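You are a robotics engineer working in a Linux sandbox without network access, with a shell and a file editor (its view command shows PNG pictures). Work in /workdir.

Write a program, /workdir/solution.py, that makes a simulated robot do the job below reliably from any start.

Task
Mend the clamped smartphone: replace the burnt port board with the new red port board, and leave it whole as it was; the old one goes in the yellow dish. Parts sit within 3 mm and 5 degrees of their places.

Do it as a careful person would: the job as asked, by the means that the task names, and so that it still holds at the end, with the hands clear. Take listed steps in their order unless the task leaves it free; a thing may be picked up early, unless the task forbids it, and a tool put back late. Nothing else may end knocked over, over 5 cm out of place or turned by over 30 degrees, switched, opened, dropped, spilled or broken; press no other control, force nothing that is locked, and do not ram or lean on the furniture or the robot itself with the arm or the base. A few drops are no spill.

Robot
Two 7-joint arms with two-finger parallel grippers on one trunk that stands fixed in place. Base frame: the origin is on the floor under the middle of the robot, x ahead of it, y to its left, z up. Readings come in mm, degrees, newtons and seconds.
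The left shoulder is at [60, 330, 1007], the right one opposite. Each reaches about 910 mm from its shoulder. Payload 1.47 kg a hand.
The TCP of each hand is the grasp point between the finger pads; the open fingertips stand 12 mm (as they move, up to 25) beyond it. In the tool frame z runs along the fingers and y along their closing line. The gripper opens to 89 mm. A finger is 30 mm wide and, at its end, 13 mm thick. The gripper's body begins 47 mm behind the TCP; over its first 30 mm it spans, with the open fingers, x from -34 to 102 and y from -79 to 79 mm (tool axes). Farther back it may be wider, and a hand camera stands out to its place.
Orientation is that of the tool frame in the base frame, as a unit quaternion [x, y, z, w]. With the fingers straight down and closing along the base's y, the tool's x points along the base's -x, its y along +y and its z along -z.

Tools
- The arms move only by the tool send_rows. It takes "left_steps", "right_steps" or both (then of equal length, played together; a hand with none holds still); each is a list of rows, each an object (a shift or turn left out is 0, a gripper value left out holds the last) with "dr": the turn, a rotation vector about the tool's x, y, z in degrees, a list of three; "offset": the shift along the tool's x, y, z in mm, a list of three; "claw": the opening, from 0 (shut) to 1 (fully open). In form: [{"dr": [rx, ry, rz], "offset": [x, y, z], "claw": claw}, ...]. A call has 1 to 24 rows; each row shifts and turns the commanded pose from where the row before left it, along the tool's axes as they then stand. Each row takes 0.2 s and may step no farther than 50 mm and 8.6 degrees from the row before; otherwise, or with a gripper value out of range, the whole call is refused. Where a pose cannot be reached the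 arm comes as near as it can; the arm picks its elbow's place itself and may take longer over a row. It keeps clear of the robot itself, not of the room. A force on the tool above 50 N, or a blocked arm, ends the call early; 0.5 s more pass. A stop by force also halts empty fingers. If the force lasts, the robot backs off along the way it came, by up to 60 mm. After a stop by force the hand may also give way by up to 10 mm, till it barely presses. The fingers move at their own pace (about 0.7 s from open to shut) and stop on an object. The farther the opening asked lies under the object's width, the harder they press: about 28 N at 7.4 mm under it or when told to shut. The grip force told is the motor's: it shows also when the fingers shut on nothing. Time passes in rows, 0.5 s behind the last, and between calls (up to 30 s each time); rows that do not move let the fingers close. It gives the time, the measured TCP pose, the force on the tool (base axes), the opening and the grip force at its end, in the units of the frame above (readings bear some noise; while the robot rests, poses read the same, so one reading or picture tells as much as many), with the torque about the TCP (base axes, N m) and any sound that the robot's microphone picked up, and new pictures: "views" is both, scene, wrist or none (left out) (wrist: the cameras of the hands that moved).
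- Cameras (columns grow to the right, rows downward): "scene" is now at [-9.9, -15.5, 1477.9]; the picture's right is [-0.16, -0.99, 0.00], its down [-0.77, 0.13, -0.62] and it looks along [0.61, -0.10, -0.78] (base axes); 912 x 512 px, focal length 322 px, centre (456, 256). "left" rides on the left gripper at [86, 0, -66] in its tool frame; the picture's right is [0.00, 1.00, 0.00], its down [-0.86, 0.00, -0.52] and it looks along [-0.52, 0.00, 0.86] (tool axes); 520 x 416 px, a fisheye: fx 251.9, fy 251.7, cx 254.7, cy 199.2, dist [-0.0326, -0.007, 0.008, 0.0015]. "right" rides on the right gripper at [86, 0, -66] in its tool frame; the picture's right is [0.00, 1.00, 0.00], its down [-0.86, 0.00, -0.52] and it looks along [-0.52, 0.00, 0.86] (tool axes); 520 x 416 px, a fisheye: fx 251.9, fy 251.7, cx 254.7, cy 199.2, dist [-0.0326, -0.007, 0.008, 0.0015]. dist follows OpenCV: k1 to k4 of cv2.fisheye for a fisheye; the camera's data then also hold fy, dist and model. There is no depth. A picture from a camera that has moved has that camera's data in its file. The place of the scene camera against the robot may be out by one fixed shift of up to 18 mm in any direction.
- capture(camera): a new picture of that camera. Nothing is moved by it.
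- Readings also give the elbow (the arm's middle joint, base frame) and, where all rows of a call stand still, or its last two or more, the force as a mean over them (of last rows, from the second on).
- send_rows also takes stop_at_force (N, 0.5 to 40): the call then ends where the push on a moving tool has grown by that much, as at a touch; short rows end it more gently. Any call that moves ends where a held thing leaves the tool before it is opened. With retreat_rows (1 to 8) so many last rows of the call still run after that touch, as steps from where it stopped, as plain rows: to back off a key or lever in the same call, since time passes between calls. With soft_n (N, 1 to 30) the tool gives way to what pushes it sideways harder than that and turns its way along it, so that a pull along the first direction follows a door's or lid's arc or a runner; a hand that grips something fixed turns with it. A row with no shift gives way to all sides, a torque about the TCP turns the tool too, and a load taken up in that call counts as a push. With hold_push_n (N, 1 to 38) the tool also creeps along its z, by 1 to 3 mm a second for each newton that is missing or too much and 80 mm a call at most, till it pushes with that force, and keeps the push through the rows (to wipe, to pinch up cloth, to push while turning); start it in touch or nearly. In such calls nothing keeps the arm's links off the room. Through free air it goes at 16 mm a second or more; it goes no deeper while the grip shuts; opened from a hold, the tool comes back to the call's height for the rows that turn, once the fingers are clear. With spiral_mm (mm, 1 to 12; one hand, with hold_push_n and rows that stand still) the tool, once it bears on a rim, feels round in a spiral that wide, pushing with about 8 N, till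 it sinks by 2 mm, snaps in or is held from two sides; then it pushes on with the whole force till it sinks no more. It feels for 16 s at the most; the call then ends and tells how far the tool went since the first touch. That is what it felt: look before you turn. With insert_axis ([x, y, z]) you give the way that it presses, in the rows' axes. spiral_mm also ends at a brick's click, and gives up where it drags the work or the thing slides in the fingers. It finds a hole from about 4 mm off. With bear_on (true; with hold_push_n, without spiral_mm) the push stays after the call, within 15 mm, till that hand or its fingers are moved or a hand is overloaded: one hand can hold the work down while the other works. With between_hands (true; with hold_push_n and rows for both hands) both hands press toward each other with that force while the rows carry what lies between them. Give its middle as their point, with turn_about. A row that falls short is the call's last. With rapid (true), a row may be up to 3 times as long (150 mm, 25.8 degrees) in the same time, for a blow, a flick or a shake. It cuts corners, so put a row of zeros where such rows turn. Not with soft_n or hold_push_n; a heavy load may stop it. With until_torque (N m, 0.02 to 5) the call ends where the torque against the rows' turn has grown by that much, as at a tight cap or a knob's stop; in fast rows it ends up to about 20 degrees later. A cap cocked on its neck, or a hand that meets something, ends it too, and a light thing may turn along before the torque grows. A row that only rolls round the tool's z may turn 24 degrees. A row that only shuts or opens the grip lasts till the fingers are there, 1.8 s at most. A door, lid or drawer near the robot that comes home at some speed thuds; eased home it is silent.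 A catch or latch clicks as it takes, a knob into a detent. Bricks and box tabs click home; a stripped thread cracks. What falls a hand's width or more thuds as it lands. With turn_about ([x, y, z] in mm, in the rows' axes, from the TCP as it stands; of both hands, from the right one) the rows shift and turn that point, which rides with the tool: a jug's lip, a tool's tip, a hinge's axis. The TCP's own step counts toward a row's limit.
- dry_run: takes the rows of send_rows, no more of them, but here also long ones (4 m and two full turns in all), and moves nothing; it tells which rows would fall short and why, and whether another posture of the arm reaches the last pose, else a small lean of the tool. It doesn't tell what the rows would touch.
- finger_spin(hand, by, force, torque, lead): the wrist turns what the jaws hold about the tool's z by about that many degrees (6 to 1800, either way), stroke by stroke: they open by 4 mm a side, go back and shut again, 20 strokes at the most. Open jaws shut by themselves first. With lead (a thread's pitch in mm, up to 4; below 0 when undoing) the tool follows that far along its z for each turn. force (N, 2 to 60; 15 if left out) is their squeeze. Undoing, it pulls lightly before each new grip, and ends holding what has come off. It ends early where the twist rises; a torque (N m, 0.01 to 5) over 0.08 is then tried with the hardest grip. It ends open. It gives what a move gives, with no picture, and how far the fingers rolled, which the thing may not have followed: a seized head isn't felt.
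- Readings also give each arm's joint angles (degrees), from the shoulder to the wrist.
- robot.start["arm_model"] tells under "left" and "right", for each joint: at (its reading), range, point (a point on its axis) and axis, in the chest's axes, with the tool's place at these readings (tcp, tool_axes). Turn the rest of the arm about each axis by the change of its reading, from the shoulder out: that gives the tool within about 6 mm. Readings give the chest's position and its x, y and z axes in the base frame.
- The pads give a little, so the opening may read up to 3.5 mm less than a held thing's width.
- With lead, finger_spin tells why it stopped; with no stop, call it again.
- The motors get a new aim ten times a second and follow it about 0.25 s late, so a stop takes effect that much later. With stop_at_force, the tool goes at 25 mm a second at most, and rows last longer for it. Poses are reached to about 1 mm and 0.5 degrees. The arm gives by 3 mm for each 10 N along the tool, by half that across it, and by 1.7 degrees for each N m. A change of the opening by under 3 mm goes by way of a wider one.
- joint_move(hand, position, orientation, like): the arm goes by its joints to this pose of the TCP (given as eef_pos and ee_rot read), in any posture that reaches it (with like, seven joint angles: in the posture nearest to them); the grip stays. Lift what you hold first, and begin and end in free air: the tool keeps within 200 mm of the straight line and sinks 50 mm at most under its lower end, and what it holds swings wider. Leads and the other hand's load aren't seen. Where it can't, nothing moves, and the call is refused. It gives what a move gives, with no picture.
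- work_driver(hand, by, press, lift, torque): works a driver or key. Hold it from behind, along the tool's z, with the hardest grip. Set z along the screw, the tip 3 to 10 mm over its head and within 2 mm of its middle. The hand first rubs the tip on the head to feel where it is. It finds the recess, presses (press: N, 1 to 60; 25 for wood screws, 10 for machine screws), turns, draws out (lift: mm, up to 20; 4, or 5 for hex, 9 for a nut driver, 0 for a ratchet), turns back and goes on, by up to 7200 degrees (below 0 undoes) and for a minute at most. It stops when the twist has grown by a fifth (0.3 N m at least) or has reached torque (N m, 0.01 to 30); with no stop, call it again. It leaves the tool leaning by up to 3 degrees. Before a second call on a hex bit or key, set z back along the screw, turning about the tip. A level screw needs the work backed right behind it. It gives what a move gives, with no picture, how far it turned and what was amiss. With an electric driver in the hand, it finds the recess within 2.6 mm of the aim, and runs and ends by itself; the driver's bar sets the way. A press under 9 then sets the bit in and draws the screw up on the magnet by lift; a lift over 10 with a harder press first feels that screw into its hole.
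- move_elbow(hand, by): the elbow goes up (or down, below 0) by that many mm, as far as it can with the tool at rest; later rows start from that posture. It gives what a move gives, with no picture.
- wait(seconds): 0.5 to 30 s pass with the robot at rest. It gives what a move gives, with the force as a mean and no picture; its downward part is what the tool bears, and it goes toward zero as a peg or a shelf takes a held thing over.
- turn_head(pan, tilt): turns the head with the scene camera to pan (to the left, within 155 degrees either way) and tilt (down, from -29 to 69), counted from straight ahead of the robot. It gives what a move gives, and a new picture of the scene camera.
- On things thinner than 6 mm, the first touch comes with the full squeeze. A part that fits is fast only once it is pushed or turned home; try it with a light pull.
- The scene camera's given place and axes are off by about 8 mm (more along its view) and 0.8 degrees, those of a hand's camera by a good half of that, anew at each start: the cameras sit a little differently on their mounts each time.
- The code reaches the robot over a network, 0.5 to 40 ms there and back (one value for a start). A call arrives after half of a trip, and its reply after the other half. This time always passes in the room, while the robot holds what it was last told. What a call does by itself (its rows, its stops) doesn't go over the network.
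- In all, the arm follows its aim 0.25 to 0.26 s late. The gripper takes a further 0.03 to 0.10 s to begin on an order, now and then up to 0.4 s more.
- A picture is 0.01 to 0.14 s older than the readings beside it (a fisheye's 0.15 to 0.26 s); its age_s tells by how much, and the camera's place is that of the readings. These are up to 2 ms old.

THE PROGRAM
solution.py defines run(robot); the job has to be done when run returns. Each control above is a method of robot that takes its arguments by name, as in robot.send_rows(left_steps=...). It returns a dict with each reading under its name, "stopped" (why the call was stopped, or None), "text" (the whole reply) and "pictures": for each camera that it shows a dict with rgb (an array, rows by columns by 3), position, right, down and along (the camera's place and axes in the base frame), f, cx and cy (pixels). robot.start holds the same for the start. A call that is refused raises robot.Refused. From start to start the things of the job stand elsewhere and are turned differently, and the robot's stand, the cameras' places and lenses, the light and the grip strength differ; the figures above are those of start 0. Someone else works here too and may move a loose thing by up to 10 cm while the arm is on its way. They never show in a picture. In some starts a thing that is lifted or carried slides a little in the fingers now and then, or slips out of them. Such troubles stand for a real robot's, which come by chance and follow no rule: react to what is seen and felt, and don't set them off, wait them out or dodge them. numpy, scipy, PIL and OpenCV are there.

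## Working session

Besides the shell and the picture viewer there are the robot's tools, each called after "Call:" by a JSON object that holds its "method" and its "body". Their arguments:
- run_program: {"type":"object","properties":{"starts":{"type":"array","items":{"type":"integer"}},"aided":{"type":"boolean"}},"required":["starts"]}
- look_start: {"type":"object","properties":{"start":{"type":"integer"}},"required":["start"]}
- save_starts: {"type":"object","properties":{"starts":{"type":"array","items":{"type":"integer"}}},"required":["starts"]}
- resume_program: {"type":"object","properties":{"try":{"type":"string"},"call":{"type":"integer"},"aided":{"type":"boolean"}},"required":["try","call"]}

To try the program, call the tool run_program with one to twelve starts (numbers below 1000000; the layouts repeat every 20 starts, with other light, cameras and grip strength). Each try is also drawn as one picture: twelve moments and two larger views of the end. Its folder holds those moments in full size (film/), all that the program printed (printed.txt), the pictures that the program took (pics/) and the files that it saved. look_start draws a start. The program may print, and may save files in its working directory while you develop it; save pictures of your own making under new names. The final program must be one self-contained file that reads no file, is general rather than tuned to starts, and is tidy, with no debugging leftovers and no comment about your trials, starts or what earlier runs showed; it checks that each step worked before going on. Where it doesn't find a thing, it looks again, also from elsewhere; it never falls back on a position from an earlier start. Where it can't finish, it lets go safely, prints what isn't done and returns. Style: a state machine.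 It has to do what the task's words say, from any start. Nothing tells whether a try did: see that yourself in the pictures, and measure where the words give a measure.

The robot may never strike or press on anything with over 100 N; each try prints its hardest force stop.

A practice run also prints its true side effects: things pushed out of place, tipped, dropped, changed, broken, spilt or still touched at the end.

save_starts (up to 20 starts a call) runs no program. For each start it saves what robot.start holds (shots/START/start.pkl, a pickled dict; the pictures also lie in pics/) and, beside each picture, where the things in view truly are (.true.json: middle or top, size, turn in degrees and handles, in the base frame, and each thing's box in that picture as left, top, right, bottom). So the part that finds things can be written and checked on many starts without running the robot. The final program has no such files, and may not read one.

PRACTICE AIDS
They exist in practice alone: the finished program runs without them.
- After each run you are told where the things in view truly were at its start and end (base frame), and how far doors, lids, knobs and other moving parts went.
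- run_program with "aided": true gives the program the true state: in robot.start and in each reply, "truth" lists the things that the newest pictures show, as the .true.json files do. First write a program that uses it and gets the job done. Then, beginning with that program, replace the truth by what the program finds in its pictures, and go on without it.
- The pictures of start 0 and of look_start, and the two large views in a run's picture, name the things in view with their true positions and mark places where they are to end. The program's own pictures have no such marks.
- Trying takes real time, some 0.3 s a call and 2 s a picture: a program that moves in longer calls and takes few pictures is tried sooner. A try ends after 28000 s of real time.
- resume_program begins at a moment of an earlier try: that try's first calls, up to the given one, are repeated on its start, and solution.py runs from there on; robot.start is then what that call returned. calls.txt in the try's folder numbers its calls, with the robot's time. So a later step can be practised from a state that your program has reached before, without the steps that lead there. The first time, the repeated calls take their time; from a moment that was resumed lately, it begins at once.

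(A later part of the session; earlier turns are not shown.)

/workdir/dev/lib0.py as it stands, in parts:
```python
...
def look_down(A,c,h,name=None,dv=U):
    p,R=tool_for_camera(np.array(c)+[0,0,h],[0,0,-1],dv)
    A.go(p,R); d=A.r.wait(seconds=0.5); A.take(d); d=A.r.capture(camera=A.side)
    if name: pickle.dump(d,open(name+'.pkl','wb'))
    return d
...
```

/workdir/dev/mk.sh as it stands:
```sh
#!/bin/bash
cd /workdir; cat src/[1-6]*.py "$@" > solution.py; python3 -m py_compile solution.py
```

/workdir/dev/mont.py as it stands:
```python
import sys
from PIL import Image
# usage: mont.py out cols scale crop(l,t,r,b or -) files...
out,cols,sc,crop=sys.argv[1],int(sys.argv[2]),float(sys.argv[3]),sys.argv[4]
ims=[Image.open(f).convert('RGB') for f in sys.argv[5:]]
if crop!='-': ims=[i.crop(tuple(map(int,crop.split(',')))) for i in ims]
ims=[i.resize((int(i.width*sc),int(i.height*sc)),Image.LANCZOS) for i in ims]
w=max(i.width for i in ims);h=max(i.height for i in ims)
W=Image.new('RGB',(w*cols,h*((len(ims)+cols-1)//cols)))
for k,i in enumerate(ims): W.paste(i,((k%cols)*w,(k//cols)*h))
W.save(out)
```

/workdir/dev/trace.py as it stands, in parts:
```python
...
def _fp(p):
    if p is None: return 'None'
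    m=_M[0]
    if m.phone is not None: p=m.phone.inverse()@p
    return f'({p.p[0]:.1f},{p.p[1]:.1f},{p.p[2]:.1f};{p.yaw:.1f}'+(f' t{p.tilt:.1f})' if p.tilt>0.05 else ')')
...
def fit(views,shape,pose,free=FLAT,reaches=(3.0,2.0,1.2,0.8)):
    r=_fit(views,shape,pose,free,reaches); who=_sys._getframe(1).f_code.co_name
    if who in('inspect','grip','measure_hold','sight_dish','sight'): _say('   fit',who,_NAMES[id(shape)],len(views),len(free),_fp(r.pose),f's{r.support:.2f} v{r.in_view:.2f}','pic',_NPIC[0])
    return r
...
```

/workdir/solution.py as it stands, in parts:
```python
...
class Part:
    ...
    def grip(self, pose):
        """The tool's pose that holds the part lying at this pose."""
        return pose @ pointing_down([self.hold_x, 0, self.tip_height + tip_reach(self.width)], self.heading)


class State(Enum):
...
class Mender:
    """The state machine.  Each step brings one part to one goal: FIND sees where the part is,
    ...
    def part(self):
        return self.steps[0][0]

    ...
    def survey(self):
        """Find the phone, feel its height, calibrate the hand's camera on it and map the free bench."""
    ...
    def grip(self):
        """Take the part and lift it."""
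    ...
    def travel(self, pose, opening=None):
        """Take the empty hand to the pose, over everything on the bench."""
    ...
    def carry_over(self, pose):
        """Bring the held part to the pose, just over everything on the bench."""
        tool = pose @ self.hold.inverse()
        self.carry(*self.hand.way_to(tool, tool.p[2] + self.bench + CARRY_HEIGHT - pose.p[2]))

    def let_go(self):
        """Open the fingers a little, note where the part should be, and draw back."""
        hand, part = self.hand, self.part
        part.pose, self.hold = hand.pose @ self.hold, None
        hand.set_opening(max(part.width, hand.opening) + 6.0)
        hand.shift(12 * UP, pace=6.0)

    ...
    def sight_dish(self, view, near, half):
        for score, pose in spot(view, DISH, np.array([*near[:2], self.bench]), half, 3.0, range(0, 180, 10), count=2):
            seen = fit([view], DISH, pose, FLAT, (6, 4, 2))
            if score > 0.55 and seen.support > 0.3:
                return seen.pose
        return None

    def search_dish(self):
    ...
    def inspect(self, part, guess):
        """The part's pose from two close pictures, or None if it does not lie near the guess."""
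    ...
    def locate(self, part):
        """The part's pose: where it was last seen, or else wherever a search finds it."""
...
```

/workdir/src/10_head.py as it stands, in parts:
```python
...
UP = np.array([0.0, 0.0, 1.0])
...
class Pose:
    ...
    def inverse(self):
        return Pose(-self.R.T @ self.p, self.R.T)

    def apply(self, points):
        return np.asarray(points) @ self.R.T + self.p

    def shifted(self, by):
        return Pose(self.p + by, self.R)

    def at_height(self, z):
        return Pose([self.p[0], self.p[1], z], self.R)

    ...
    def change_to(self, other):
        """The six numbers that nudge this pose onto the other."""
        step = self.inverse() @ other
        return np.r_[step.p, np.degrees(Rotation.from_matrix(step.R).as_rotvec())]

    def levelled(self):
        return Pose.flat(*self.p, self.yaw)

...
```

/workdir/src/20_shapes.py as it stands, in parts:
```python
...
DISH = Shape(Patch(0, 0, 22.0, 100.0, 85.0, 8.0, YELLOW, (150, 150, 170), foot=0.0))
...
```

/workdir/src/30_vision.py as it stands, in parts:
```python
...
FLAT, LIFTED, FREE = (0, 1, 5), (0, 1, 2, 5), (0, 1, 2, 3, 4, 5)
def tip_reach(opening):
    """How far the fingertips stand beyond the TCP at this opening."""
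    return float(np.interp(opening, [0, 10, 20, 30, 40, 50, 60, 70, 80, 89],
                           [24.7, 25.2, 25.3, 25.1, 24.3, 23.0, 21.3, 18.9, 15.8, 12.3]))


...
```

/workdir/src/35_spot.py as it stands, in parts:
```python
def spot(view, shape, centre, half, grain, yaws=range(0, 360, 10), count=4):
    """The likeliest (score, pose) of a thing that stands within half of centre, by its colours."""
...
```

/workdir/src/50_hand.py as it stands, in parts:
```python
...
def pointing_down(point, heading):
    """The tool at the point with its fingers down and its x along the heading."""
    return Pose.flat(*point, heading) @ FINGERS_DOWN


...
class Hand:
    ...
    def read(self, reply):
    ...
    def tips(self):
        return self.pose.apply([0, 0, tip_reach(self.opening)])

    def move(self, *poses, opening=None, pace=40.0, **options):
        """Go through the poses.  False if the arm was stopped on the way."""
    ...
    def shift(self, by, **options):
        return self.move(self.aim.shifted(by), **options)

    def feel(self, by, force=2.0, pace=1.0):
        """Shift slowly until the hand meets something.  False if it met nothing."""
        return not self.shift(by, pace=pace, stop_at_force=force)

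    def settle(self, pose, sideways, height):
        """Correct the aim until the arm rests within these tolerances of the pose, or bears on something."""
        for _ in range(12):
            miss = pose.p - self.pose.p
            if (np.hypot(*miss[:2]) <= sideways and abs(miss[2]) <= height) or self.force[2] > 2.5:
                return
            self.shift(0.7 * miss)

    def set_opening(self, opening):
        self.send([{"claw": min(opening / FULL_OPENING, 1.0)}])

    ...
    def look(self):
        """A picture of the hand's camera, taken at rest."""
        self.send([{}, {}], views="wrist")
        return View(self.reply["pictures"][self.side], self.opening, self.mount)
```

View /workdir/pics/a.png

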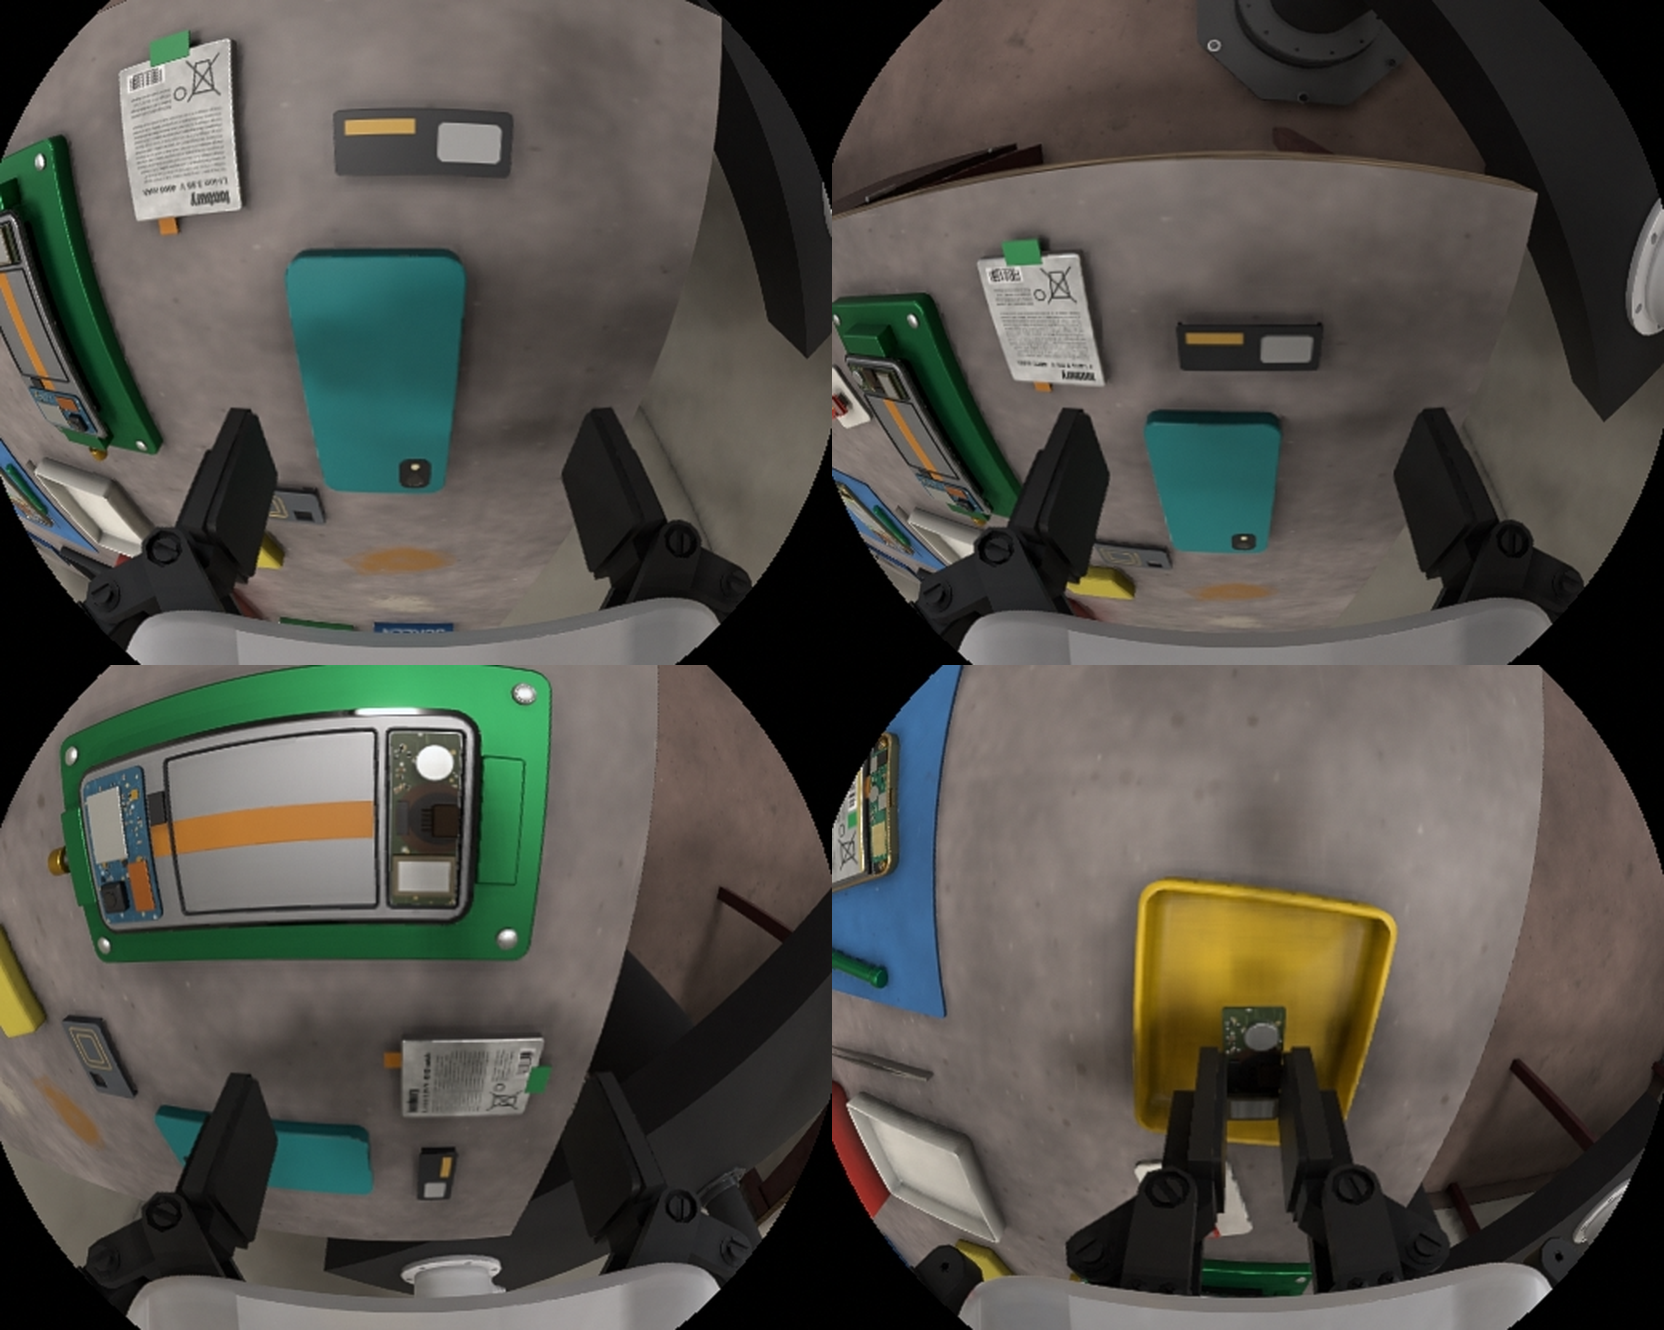

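```bash
cd /workdir; cat > dev/y1.py <<'EOF'

def run(robot):
    m=Mender(robot); H=m.hand
    m.survey(); m.steps=[(m.new,State.INSERT)]; part=m.new
    part.pose=m.locate(part); print('red',_fp(part.pose))
    home=part.pose
    for sl in ((60,0),(0,55)):
        v=m.look_down(home.p,130.0,home.yaw+(-90 if sl[1] else 0),(0,-55))
    rng=np.random.default_rng(5)
    for k in range(14):
        h=[1.2,0.6,0.0,1.0,0.8,0.4,1.4][k%7]; ask=[15,13.5][k%2]
        part.tip_height=h
        tgt=part.grip(part.pose)
        m.travel(tgt.shifted(10*UP),opening=21.0)
        seen=fit([H.look()],part.shape,part.pose); part.pose=seen.pose; tgt=part.grip(part.pose)
        H.move(tgt.shifted(3*UP),pace=1.5,stop_at_force=2.5); t=H.feel(tgt.p-H.aim.p,force=2.5)
        H.settle(tgt,0.7,0.25)
        loc=part.pose.inverse().apply(H.tips)
        H.set_opening(ask); loc2=part.pose.inverse().apply(H.tips)
        print(f'k{k} h {h} ask {ask} touched {t} tips {loc} -> {loc2} w {H.opening} gf {H.squeeze} f {H.force}',end=' ')
        m.hold=H.pose.inverse()@part.pose; ref=H.aim
        H.shift(6*UP,pace=2); H.move(H.aim)
        print('lift',H.opening,H.squeeze,H.heard)
        if H.squeeze>1.2:
            v=H.look(); s=fit([v],part.shape,v.tool@m.hold,FREE); print('   hold change',(v.tool@m.hold).change_to(s.pose),s.support)
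            H.feel(-9*UP,force=1.5)
        H.set_opening(22); H.shift(12*UP,pace=6); m.hold=None
        v=H.look(); s=fit([v],part.shape,part.pose); print('   after',home.change_to(s.pose),s.support)
        if s.support<0.7: break
        part.pose=s.pose
EOF
dev/mk.sh dev/trace.py dev/y1.py
```

```text
(no output)
```

Call:
{"method": "run_program", "body": {"starts": [0], "aided": true}}

```text
start 0: the program ran to its end; ended at 109 s after 66 calls; force stops 0; side effects: none; picture: runs/023_start0/film.png
truly, at the start (base frame, mm): red port board middle [578.0, -41.0, 794.0], turned -26.0 degrees; back shell middle [495.0, 43.0, 807.0], turned -45.0 degrees; yellow dish top [651.0, -134.0, 784.0], turned -45.0 degrees; felt cleaning pad middle [587.0, 220.0, 788.0]; board rest middle [578.0, -41.0, 786.0], turned -26.0 degrees; white parts tray middle [693.0, 128.0, 790.0], turned -45.0 degrees; yellow dish middle [651.0, -134.0, 791.0], turned -45.0 degrees; steel tweezers middle [768.0, 81.0, 784.0], turned 50.0 degrees; tweezer leg middle [756.0, 71.0, 784.0], turned to -0.0 degrees (shut 0.0, open 4.0)
truly, at the end (base frame, mm): red port board middle [582.0, -34.0, 792.0], turned -26.0 degrees; back shell middle [495.0, 43.0, 807.0], turned -45.0 degrees; yellow dish top [651.0, -134.0, 784.0], turned -45.0 degrees; board rest middle [578.0, -41.0, 786.0], turned -26.0 degrees; yellow dish middle [651.0, -134.0, 791.0], turned -45.0 degrees; steel tweezers middle [768.0, 81.0, 784.0], turned 50.0 degrees; white parts tray middle [704.0, 125.0, 790.0], turned -42.0 degrees; tweezer leg middle [756.0, 71.0, 784.0], turned to -0.0 degrees (shut 0.0, open 4.0); felt cleaning pad middle [587.0, 220.0, 788.0]; rubber work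 mat middle [923.0, -39.0, 781.0], turned -45.0 degrees; red scrap tray middle [808.0, 264.0, 800.0], turned -46.0 degrees
truly, parts that move: tweezer leg turns from 0 (shut) to 4 (open) degrees: -0 at the start, -0 to -0 on the way, -0 at the end
[6]    unfold [67.8, 6.2, -35.9, 102.0, 3.7, 72.9, -103.8]
[8] phone [495.47  47.34 783.62] -45.34182199940515
[32]    feel survey 2.0 True tips [ -0.05 -14.98  27.37] part  w 0.2 
calibrate [-4.39 -2.65  3.53  0.28  0.21 -0.29] [495.    42.41 780.29] -44.96 0.89
[36] SURVEY back shell -> FIND (0.0,0.0,22.6;-0.0)  q [56. -2.]
[40]    candidates ['(118.6,-0.5,12.5;19.3)']
[45]    fit inspect NEW_BOARD 1 4 (118.6,-0.2,10.7;19.4) s1.00 v1.00 pic 11
[47]    fit inspect NEW_BOARD 2 4 (118.6,-0.1,11.4;19.3) s0.97 v1.00 pic 12
[47]    fit inspect NEW_BOARD 2 6 (118.7,-0.0,11.6;19.3 t1.3) s1.00 v1.00 pic 12
[47]    fit inspect NEW_BOARD 2 3 (118.8,0.0,12.0;19.3) s0.94 v1.00 pic 12
red (118.8,0.0,12.0;19.3)
[51]    STOP stopped in row 12 (left hand): the arm was blocked (hand on something outside); the commanded pose is now the  f [ 1.  -0.2  0.7] w 88.8
[61]    unfold [64.4, 10.6, -33.7, 102.1, 6.3, 69.2, -105.8]
[66]    STOP stopped in row 17 (left hand): the arm was blocked; the commanded pose is now the measured one f [-0.7 -0.6  0.6] w 88.8
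[68]    STOP stopped in row 2 (left hand): the arm was blocked (forearm on something outside); the commanded pose is now th f [-0.4 -0.6  1.2] w 88.8
[75]    unfold [60.7, 10.4, -29.6, 101.8, 5.6, 69.3, -105.4]
[79]    STOP stopped in row 15 (left hand): the arm was blocked (hand on something outside); the commanded pose is now the  f [1.1 0.4 0.5] w 88.8
[88]    feel run 2.5 False tips [114.42  -1.28  12.83] part  w 21.1 
[94]       TRUE red port board [118.  -0.  16.] 19 29
k0 h 1.2 ask 15 touched False tips [-4.78  0.66  1.33] -> [-4.69  0.48  1.56] w 14.7 gf 0.1 f [ 0.4 -0.4  0.7] [95]       TRUE red port board [118.  -0.  14.] 18 0
lift 14.7 0.1 []
   after [ 0.6   0.84  0.    0.    0.   -1.2 ] 0.9516129032258065
[103]    feel run 2.5 False tips [113.65  -1.55  12.74] part  w 21.6 
[104]       TRUE red port board [116.   7.  12.] 19 42
k1 h 0.6 ask 13.5 touched False tips [-5.47 -0.32  0.74] -> [-5.3   0.3   1.27] w 14.0 gf 0.4 f [0.4 2.1 0.4] lift 14.0 0.2 []
   after [ 0.74  0.65  0.    0.    0.   -6.78] 0.3225806451612903
```

```bash
cd /workdir; ls runs/023_start0/pics/*left.png | tail -9; python3 dev/mont.py pics/a.png 3 2.2 130,60,390,330 $(ls runs/023_start0/pics/*left.png | tail -8)
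```

```text
runs/023_start0/pics/031_left.png
runs/023_start0/pics/034_left.png
runs/023_start0/pics/036_left.png
runs/023_start0/pics/044_left.png
runs/023_start0/pics/051_left.png
runs/023_start0/pics/054_left.png
runs/023_start0/pics/071_left.png
runs/023_start0/pics/073_left.png
runs/023_start0/pics/083_left.png
```

View /workdir/pics/a.png

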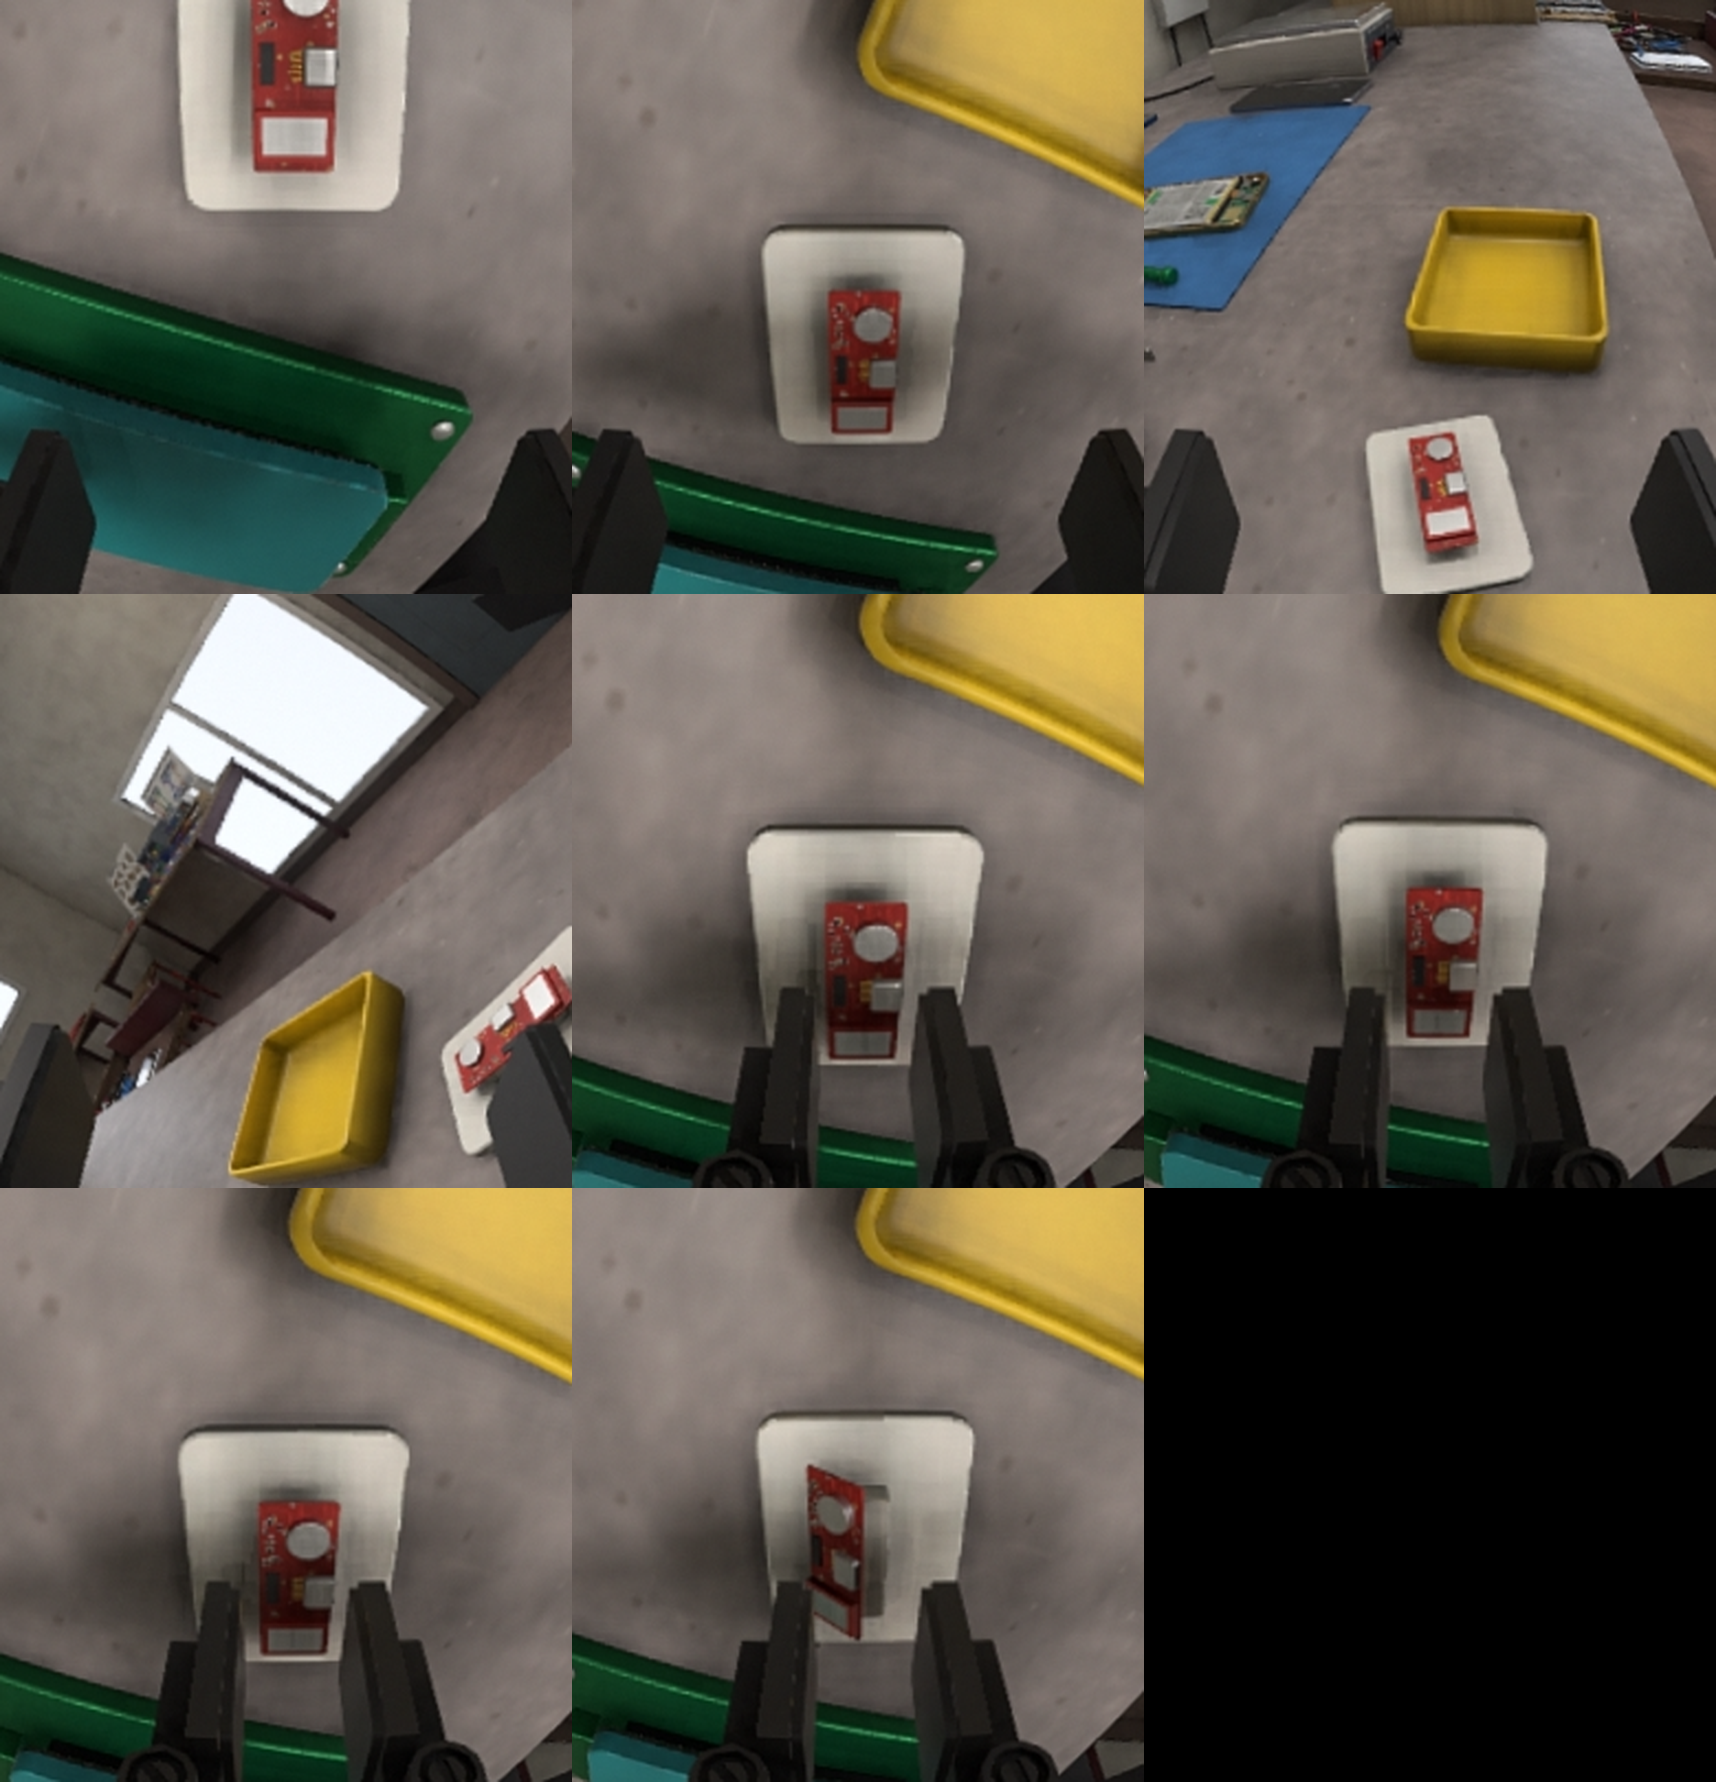

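```bash
cd /workdir; python3 - <<'EOF'
import re
s=open('src/60_job.py').read()
s=s.replace('''        for score, pose in spot(view, DISH, np.array([*near[:2], self.bench]), half, 3.0, range(0, 180, 10), count=2):
            seen = fit([view], DISH, pose, FLAT, (6, 4, 2))
            if score > 0.55 and seen.support > 0.3:
                return seen.pose
        return None
''','''        for score, pose in spot(view, DISH, np.array([*near[:2], self.bench]), half, 3.0, range(0, 180, 10), count=3):
            seen = fit([view], DISH, pose, FLAT, (6, 4, 2))
            if seen.support > 0.6 and seen.in_view > 0.4:
                return seen.pose
        return None
''')
open('src/60_job.py','w').write(s)
EOF
cat > dev/y2.py <<'EOF'

def upto(m,n):
    """run the machine until n steps are left"""
    hs={State.SURVEY:m.survey,State.FIND:m.find,State.GRIP:m.grip,State.PARK:m.park,State.DISCARD:m.discard,State.INSERT:m.insert,State.PRESS:m.press,State.NEXT:m.next_step}
    s=State.SURVEY
    while len(m.steps)>n:
        try: s=hs[s]()
        except Lost: print('LOST'); m.let_go(); s=State.FIND
def rel(a,b): return a.change_to(b)
def deep(m,h,ask):
    H=m.hand; part=m.new; part.tip_height=h
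    m.travel(part.grip(part.pose).shifted((10-h)*UP),opening=23.0)
    seen=fit([H.look()],part.shape,part.pose); part.pose=seen.pose; tgt=part.grip(part.pose)
    H.move(tgt.shifted(3*UP),pace=1.5,stop_at_force=2.5); H.feel(tgt.p-H.aim.p,force=2.5); H.settle(tgt,0.7,0.3)
    loc=part.pose.inverse().apply(H.tips); H.set_opening(ask); m.hold=H.pose.inverse()@part.pose
    print(f'deep h {h} ask {ask} tips {loc} w {H.opening} gf {H.squeeze}',end=' ')
    H.shift(8*UP,pace=2); H.move(H.aim); print('lift',H.opening,H.squeeze)
    return H.squeeze>1.2
def mh(m):
    H=m.hand; v=H.look(); e=v.tool@m.hold; s=fit([v],m.new.shape,e); s6=fit([v],m.new.shape,e,FREE)
    print('   hold change',rel(e,s.pose),round(s.support,2),'free',rel(e,s6.pose),round(s6.support,2))
    if s.support>0.6: m.hold=v.tool.inverse()@s.pose
def press(m,f=3.0):
    H=m.hand; part=m.new
    above=part.seat@pointing_down([-5,0,3.5+5+tip_reach(0)],0)
    H.move(above.shifted(5*UP),opening=0); H.set_opening(0); H.move(above); H.heard.clear(); H.feel(-12*UP,force=f)
    top=H.tips[2]-part.seat.p[2]; print(f'   press top {top:.2f}',H.heard); H.shift(8*UP,pace=3); return top
def see(m):
    part=m.new; p=m.inspect(part,part.pose.levelled()); 
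    print('   lies',None if p is None else rel(part.seat,p)); 
    if p is not None: part.pose=p
    return p
def ribgrip(m):
    H=m.hand; part=m.new; part.tip_height=1.0
    flat=part.pose.levelled().at_height(part.seat.p[2]); tgt=part.grip(flat)
    m.travel(tgt.shifted(9.5*UP),opening=20); H.set_opening(20)
    for _ in range(5):
        H.move(tgt.shifted(4.5*UP-0.3*m.phone.R[:,1]),pace=3); H.feel(-8*UP,force=1.5)
        if H.tips[2]<flat.p[2]+1.8: break
    else: print('   on top'); return False
    H.shift(-1.0*UP); H.heard.clear(); H.set_opening(15); m.hold=H.pose.inverse()@part.pose
    print('   ribgrip tips',part.pose.inverse().apply(H.tips),H.opening,H.squeeze,end=' ')
    H.shift(7*UP,pace=2); H.move(H.aim); print('lift',H.opening,H.squeeze,H.heard)
    return H.squeeze>1.2
def run(robot):
    m=Mender(robot); H=m.hand; upto(m,5); part=m.new
    part.pose=m.locate(part); post=part.pose
    for k in range(6):
        print('=== round',k)
        if not deep(m,[-2,-1,-1.5][k%3],[11,13][k%2]): break
        m.carry_over(part.seat.shifted(12*UP)); mh(m)
        tgt=part.seat@m.hold.inverse()
        for i in range(8):
            H.move(tgt.shifted(7*UP),pace=3); H.feel(-9*UP,force=1.5); e=rel(part.seat,H.pose@m.hold); print('   land',e)
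            if abs(e[0])<0.35 and abs(e[1])<0.35: break
        H.heard.clear(); H.set_opening(20.5); print('   open',rel(part.seat,H.pose@m.hold),H.heard); part.pose=part.seat; m.hold=None; H.shift(12*UP,pace=6)
        if see(m) is None: break
        m.travel(part.grip(part.seat).shifted(20*UP)); top=press(m)
        if top>3.9 and see(m) is None: break
        for i in range(3):
            if ribgrip(m): break
            H.set_opening(21); H.shift(12*UP); see(m)
        else: break
        m.carry_over(post.shifted(8*UP)); mh(m); H.move((post@m.hold.inverse()).shifted(4*UP)); H.feel(-8*UP,force=1.0); m.let_go()
        part.pose=m.inspect(part,post); print('   on post',None if part.pose is None else rel(post,part.pose))
        if part.pose is None or part.pose.tilt>3: break
EOF
dev/mk.sh dev/trace.py dev/y2.py
```

```text
(no output)
```

Call:
{"method": "run_program", "body": {"starts": [0], "aided": true}}

```text
start 0: the program crashed; ended at 186 s after 116 calls; force stops 0; side effects: none; picture: runs/024_start0/film.png
truly, at the start (base frame, mm): red port board middle [578.0, -41.0, 794.0], turned -26.0 degrees; back shell middle [495.0, 43.0, 807.0], turned -45.0 degrees; yellow dish top [651.0, -134.0, 784.0], turned -45.0 degrees; felt cleaning pad middle [587.0, 220.0, 788.0]; board rest middle [578.0, -41.0, 786.0], turned -26.0 degrees; white parts tray middle [693.0, 128.0, 790.0], turned -45.0 degrees; yellow dish middle [651.0, -134.0, 791.0], turned -45.0 degrees; steel tweezers middle [768.0, 81.0, 784.0], turned 50.0 degrees; tweezer leg middle [756.0, 71.0, 784.0], turned to -0.0 degrees (shut 0.0, open 4.0)
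truly, at the end (base frame, mm): red port board middle [578.0, -41.0, 794.0], turned -26.0 degrees; speaker module middle [461.0, 8.0, 806.0], turned -45.0 degrees; pouch battery middle [437.0, 61.0, 791.0], turned -45.0 degrees; aerial frame middle [505.0, 208.0, 783.0], turned -45.0 degrees; back shell middle [399.0, 188.0, 784.0], turned -45.0 degrees; burnt port board middle [460.0, 8.0, 805.0], turned -45.0 degrees; yellow dish top [651.0, -134.0, 784.0], turned -45.0 degrees; white parts tray middle [693.0, 128.0, 790.0], turned -45.0 degrees; felt cleaning pad middle [587.0, 220.0, 788.0]; tweezer leg middle [756.0, 71.0, 784.0], turned to -0.0 degrees (shut 0.0, open 4.0); steel tweezers middle [768.0, 81.0, 784.0], turned 50.0 degrees; board rest middle [578.0, -41.0, 786.0], turned -26.0 degrees; red scrap tray middle [799.0, 262.0, 800.0], turned -45.0 degrees; precision screwdriver middle [831.0, 47.0, 788.0], turned 39.0 degrees; yellow dish middle [651.0, -134.0, 791.0], turned -45.0 degrees; fitted battery middle [877.0, -16.0, 788.0], turned -37.0 degrees
truly, parts that move: tweezer leg turns from 0 (shut) to 4 (open) degrees: -0 at the start, -0 to -0 on the way, -0 at the end; left brown drawer slides from 0 (shut) to 340 (open) mm: 0 at the start, 0 to 0 on the way, 0 at the end
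 BATTERY 2 4 (-0.1,-6.9,23.3;-0.0) s0.98 v1.00 pic 21
[103]    fit inspect BATTERY 2 6 (-0.1,-6.8,23.3;-0.0 t0.3) s0.97 v1.00 pic 21
[103]    fit inspect BATTERY 2 3 (-0.1,-6.9,23.4;-0.0) s0.98 v1.00 pic 21
[103] FIND battery -> GRIP (-0.1,-6.9,23.4;-0.0)  q [77. 26.]
[105]    fit grip BATTERY 1 3 (-0.1,-7.0,23.4;-0.1) s0.96 v1.00 pic 22
[108]    feel lower_beside 2.5 False tips [-0.22 -7.02 26.55] part  w 52.6 
[109]    close 36.0 w 45.8 gf 26.7 tip 2.26 fz -0.6 
[110]       TRUE pouch battery [ 0. -6. 32.] 0 0
[110] GRIP battery -> PARK (-0.1,-7.0,23.4;-0.1) ['pop'] 
[112]    STOP stopped in row 8 (left hand): the held thing left the tool; the commanded pose is now the measured one f [ 0.5  0.  -0.5] w 35.4
[112]       TRUE pouch battery [-54. -28.  11.] 0 21
LOST
[116]    fit inspect BATTERY 1 4 (-83.4,-66.2,37.1;2.2) s0.00 v0.00 pic 23
[116]    candidates []
[120]    candidates []
[125]    candidates []
[131]    candidates ['(-22.0,98.6,27.0;-2.1)']
[138]    fit inspect BATTERY 1 4 (-17.0,95.2,8.6;-16.9) s0.21 v1.00 pic 27
[138]    candidates []
[143]    candidates []
[148]    candidates []
[154]    candidates []
[159]    candidates ['(106.9,170.1,3.9;0.2)']
[164]    fit inspect BATTERY 1 4 (104.6,170.1,23.2;-0.2) s0.34 v0.92 pic 32
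[164]    candidates []
[168]    candidates []
[174]    candidates ['(105.7,162.5,16.2;89.1)', '(110.0,169.3,25.3;90.0)', '(95.6,162.6,-0.3;96.9)']
[180]    fit inspect BATTERY 1 4 (95.6,177.7,74.0;89.8) s0.43 v0.83 pic 35
[180]    candidates []
[183]    fit inspect BATTERY 1 4 (106.1,170.6,37.0;90.0) s0.17 v1.00 pic 36
[183]    candidates []
[186]    fit inspect BATTERY 1 4 (99.8,160.7,-6.1;98.5) s0.21 v1.00 pic 37
[186]    candidates []
Traceback (most recent call last):
  File "solution.py", line 1179, in run
    m=Mender(robot); H=m.hand; upto(m,5); part=m.new
                               ~~~~^^^^^
  File "solution.py", line 1140, in upto
    try: s=hs[s]()
           ~~~~~^^
  File "solution.py", line 1093, in g
    r=f(self,*a,**k); after(self,r,*a,**k); return r
  File "solution.py", line 710, in find
    part.pose = self.locate(part)
                ~~~~~~~~~~~^^^^^^
  File "solution.py", line 1073, in locate
    raise Stuck(f"the {part.name} was not found")
<run_path>.Stuck: the battery was not found
```

```bash
cd /workdir; d=$(ls -d runs/* | tail -1); grep -v 'fit inspect\|feel ' $d/printed.txt | sed -n '/FIND speaker -> NEXT/,$p' | cut -c1-200
```

```text
(no output)
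```

```bash
cd /workdir; ls runs/024_start0/pics/*left.png | sed -n '23,27p'; python3 dev/mont.py pics/a.png 2 1.6 - $(ls runs/024_start0/pics/*left.png | sed -n '23,26p'); grep -n -B3 -A3 'left the tool' runs/024_start0/calls.txt | cut -c1-400; sed -n 1,60p runs/024_start0/printed.txt | grep -v 'fit insp' | cut -c1-160
```

```text
runs/024_start0/pics/108_left.png
runs/024_start0/pics/110_left.png
runs/024_start0/pics/113_left.png
runs/024_start0/pics/115_left.png
runs/024_start0/pics/118_left.png
[7]    unfold [71.8, 6.8, -40.5, 101.9, 4.8, 73.1, -105.1]
[11] phone [495.64  47.13 784.59] -45.35453507226146
[35]    feel survey 2.0 True tips [  0.39 -14.52  26.6 ] part  w 0.1 
calibrate [-4.51 -1.97  3.55  0.29  0.17 -0.18] [495.51  42.64 780.5 ] -45.08 0.9
[40] SURVEY back shell -> FIND (0.0,0.0,22.6;0.0)  q [56. -2.]
[44] FIND back shell -> GRIP (-0.3,0.1,22.6;-0.1)  q [73. 24.]
[47]    fit grip SHELL 1 3 (-0.0,-0.0,22.6;-0.2) s0.93 v1.00 pic 12
[50]    feel lower_beside 2.5 False tips [ 0.32 -0.32 26.64] part  w 66.8 
[60]    close 50.0 w 60.1 gf 26.2 tip 2.23 fz 1.0 ['pop']
[61]       TRUE back shell [-1. -0. 37.] 0 0
[61] GRIP back shell -> PARK (-0.0,-0.0,22.6;-0.2) ['pop'] 
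[64]       TRUE back shell [-172.   34.   19.] 0 0
[66]       TRUE back shell [-171.   34.    4.] 0 0
[66]    feel park 2.0 True tips [-171.28   34.08    2.03] part (-171.7,34.3,-0.2;-0.2) w 60.1 ['pop']
[68] PARK back shell -> FIND (-171.7,34.3,-0.2;-0.2) ['pop'] 
[73] FIND back shell -> NEXT (-170.9,34.4,0.0;-0.3) ['pop'] q [ 74. -12.]
[78] FIND aerial frame -> GRIP (-0.3,41.2,23.4;-0.1)  q [70. 28.]
[81]    fit grip AERIAL 1 3 (-0.1,41.3,23.4;0.2) s0.98 v1.00 pic 17
[84]    feel lower_beside 2.5 False tips [ 0.42 40.83 26.19] part  w 59.9 
[85]    close 43.0 w 52.9 gf 27.1 tip 1.5 fz 0.3 
[86]       TRUE aerial frame [ 1. 41. 33.] 0 0
[86] GRIP aerial frame -> PARK (-0.1,41.3,23.4;0.2) ['pop'] 
[88]       TRUE aerial frame [-110.  123.   18.] 0 0
[91]       TRUE aerial frame [-110.  123.    3.] 0 0
[91]    feel park 2.0 True tips [-110.27  123.3     1.45] part (-109.9,123.5,-0.1;0.2 t0.3) w 53.2 ['pop']
[93] PARK aerial frame -> FIND (-109.9,123.5,-0.1;0.2 t0.3) ['pop'] 
[98] FIND aerial frame -> NEXT (-109.9,123.5,0.0;0.3) ['pop'] q [69. 15.]
[103] FIND battery -> GRIP (-0.1,-6.9,23.4;-0.0)  q [77. 26.]
[105]    fit grip BATTERY 1 3 (-0.1,-7.0,23.4;-0.1) s0.96 v1.00 pic 22
[108]    feel lower_beside 2.5 False tips [-0.22 -7.02 26.55] part  w 52.6 
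[109]    close 36.0 w 45.8 gf 26.7 tip 2.26 fz -0.6 
[110]       TRUE pouch battery [ 0. -6. 32.] 0 0
[110] GRIP battery -> PARK (-0.1,-7.0,23.4;-0.1) ['pop'] 
[112]    STOP stopped in row 8 (left hand): the held thing left the tool; the commanded pose is now the measured one f [ 0.5  0.  -0.5] w 35.4
[112]       TRUE pouch battery [-54. -28.  11.] 0 21
LOST
[116]    candidates []
[120]    candidates []
[125]    candidates []
```

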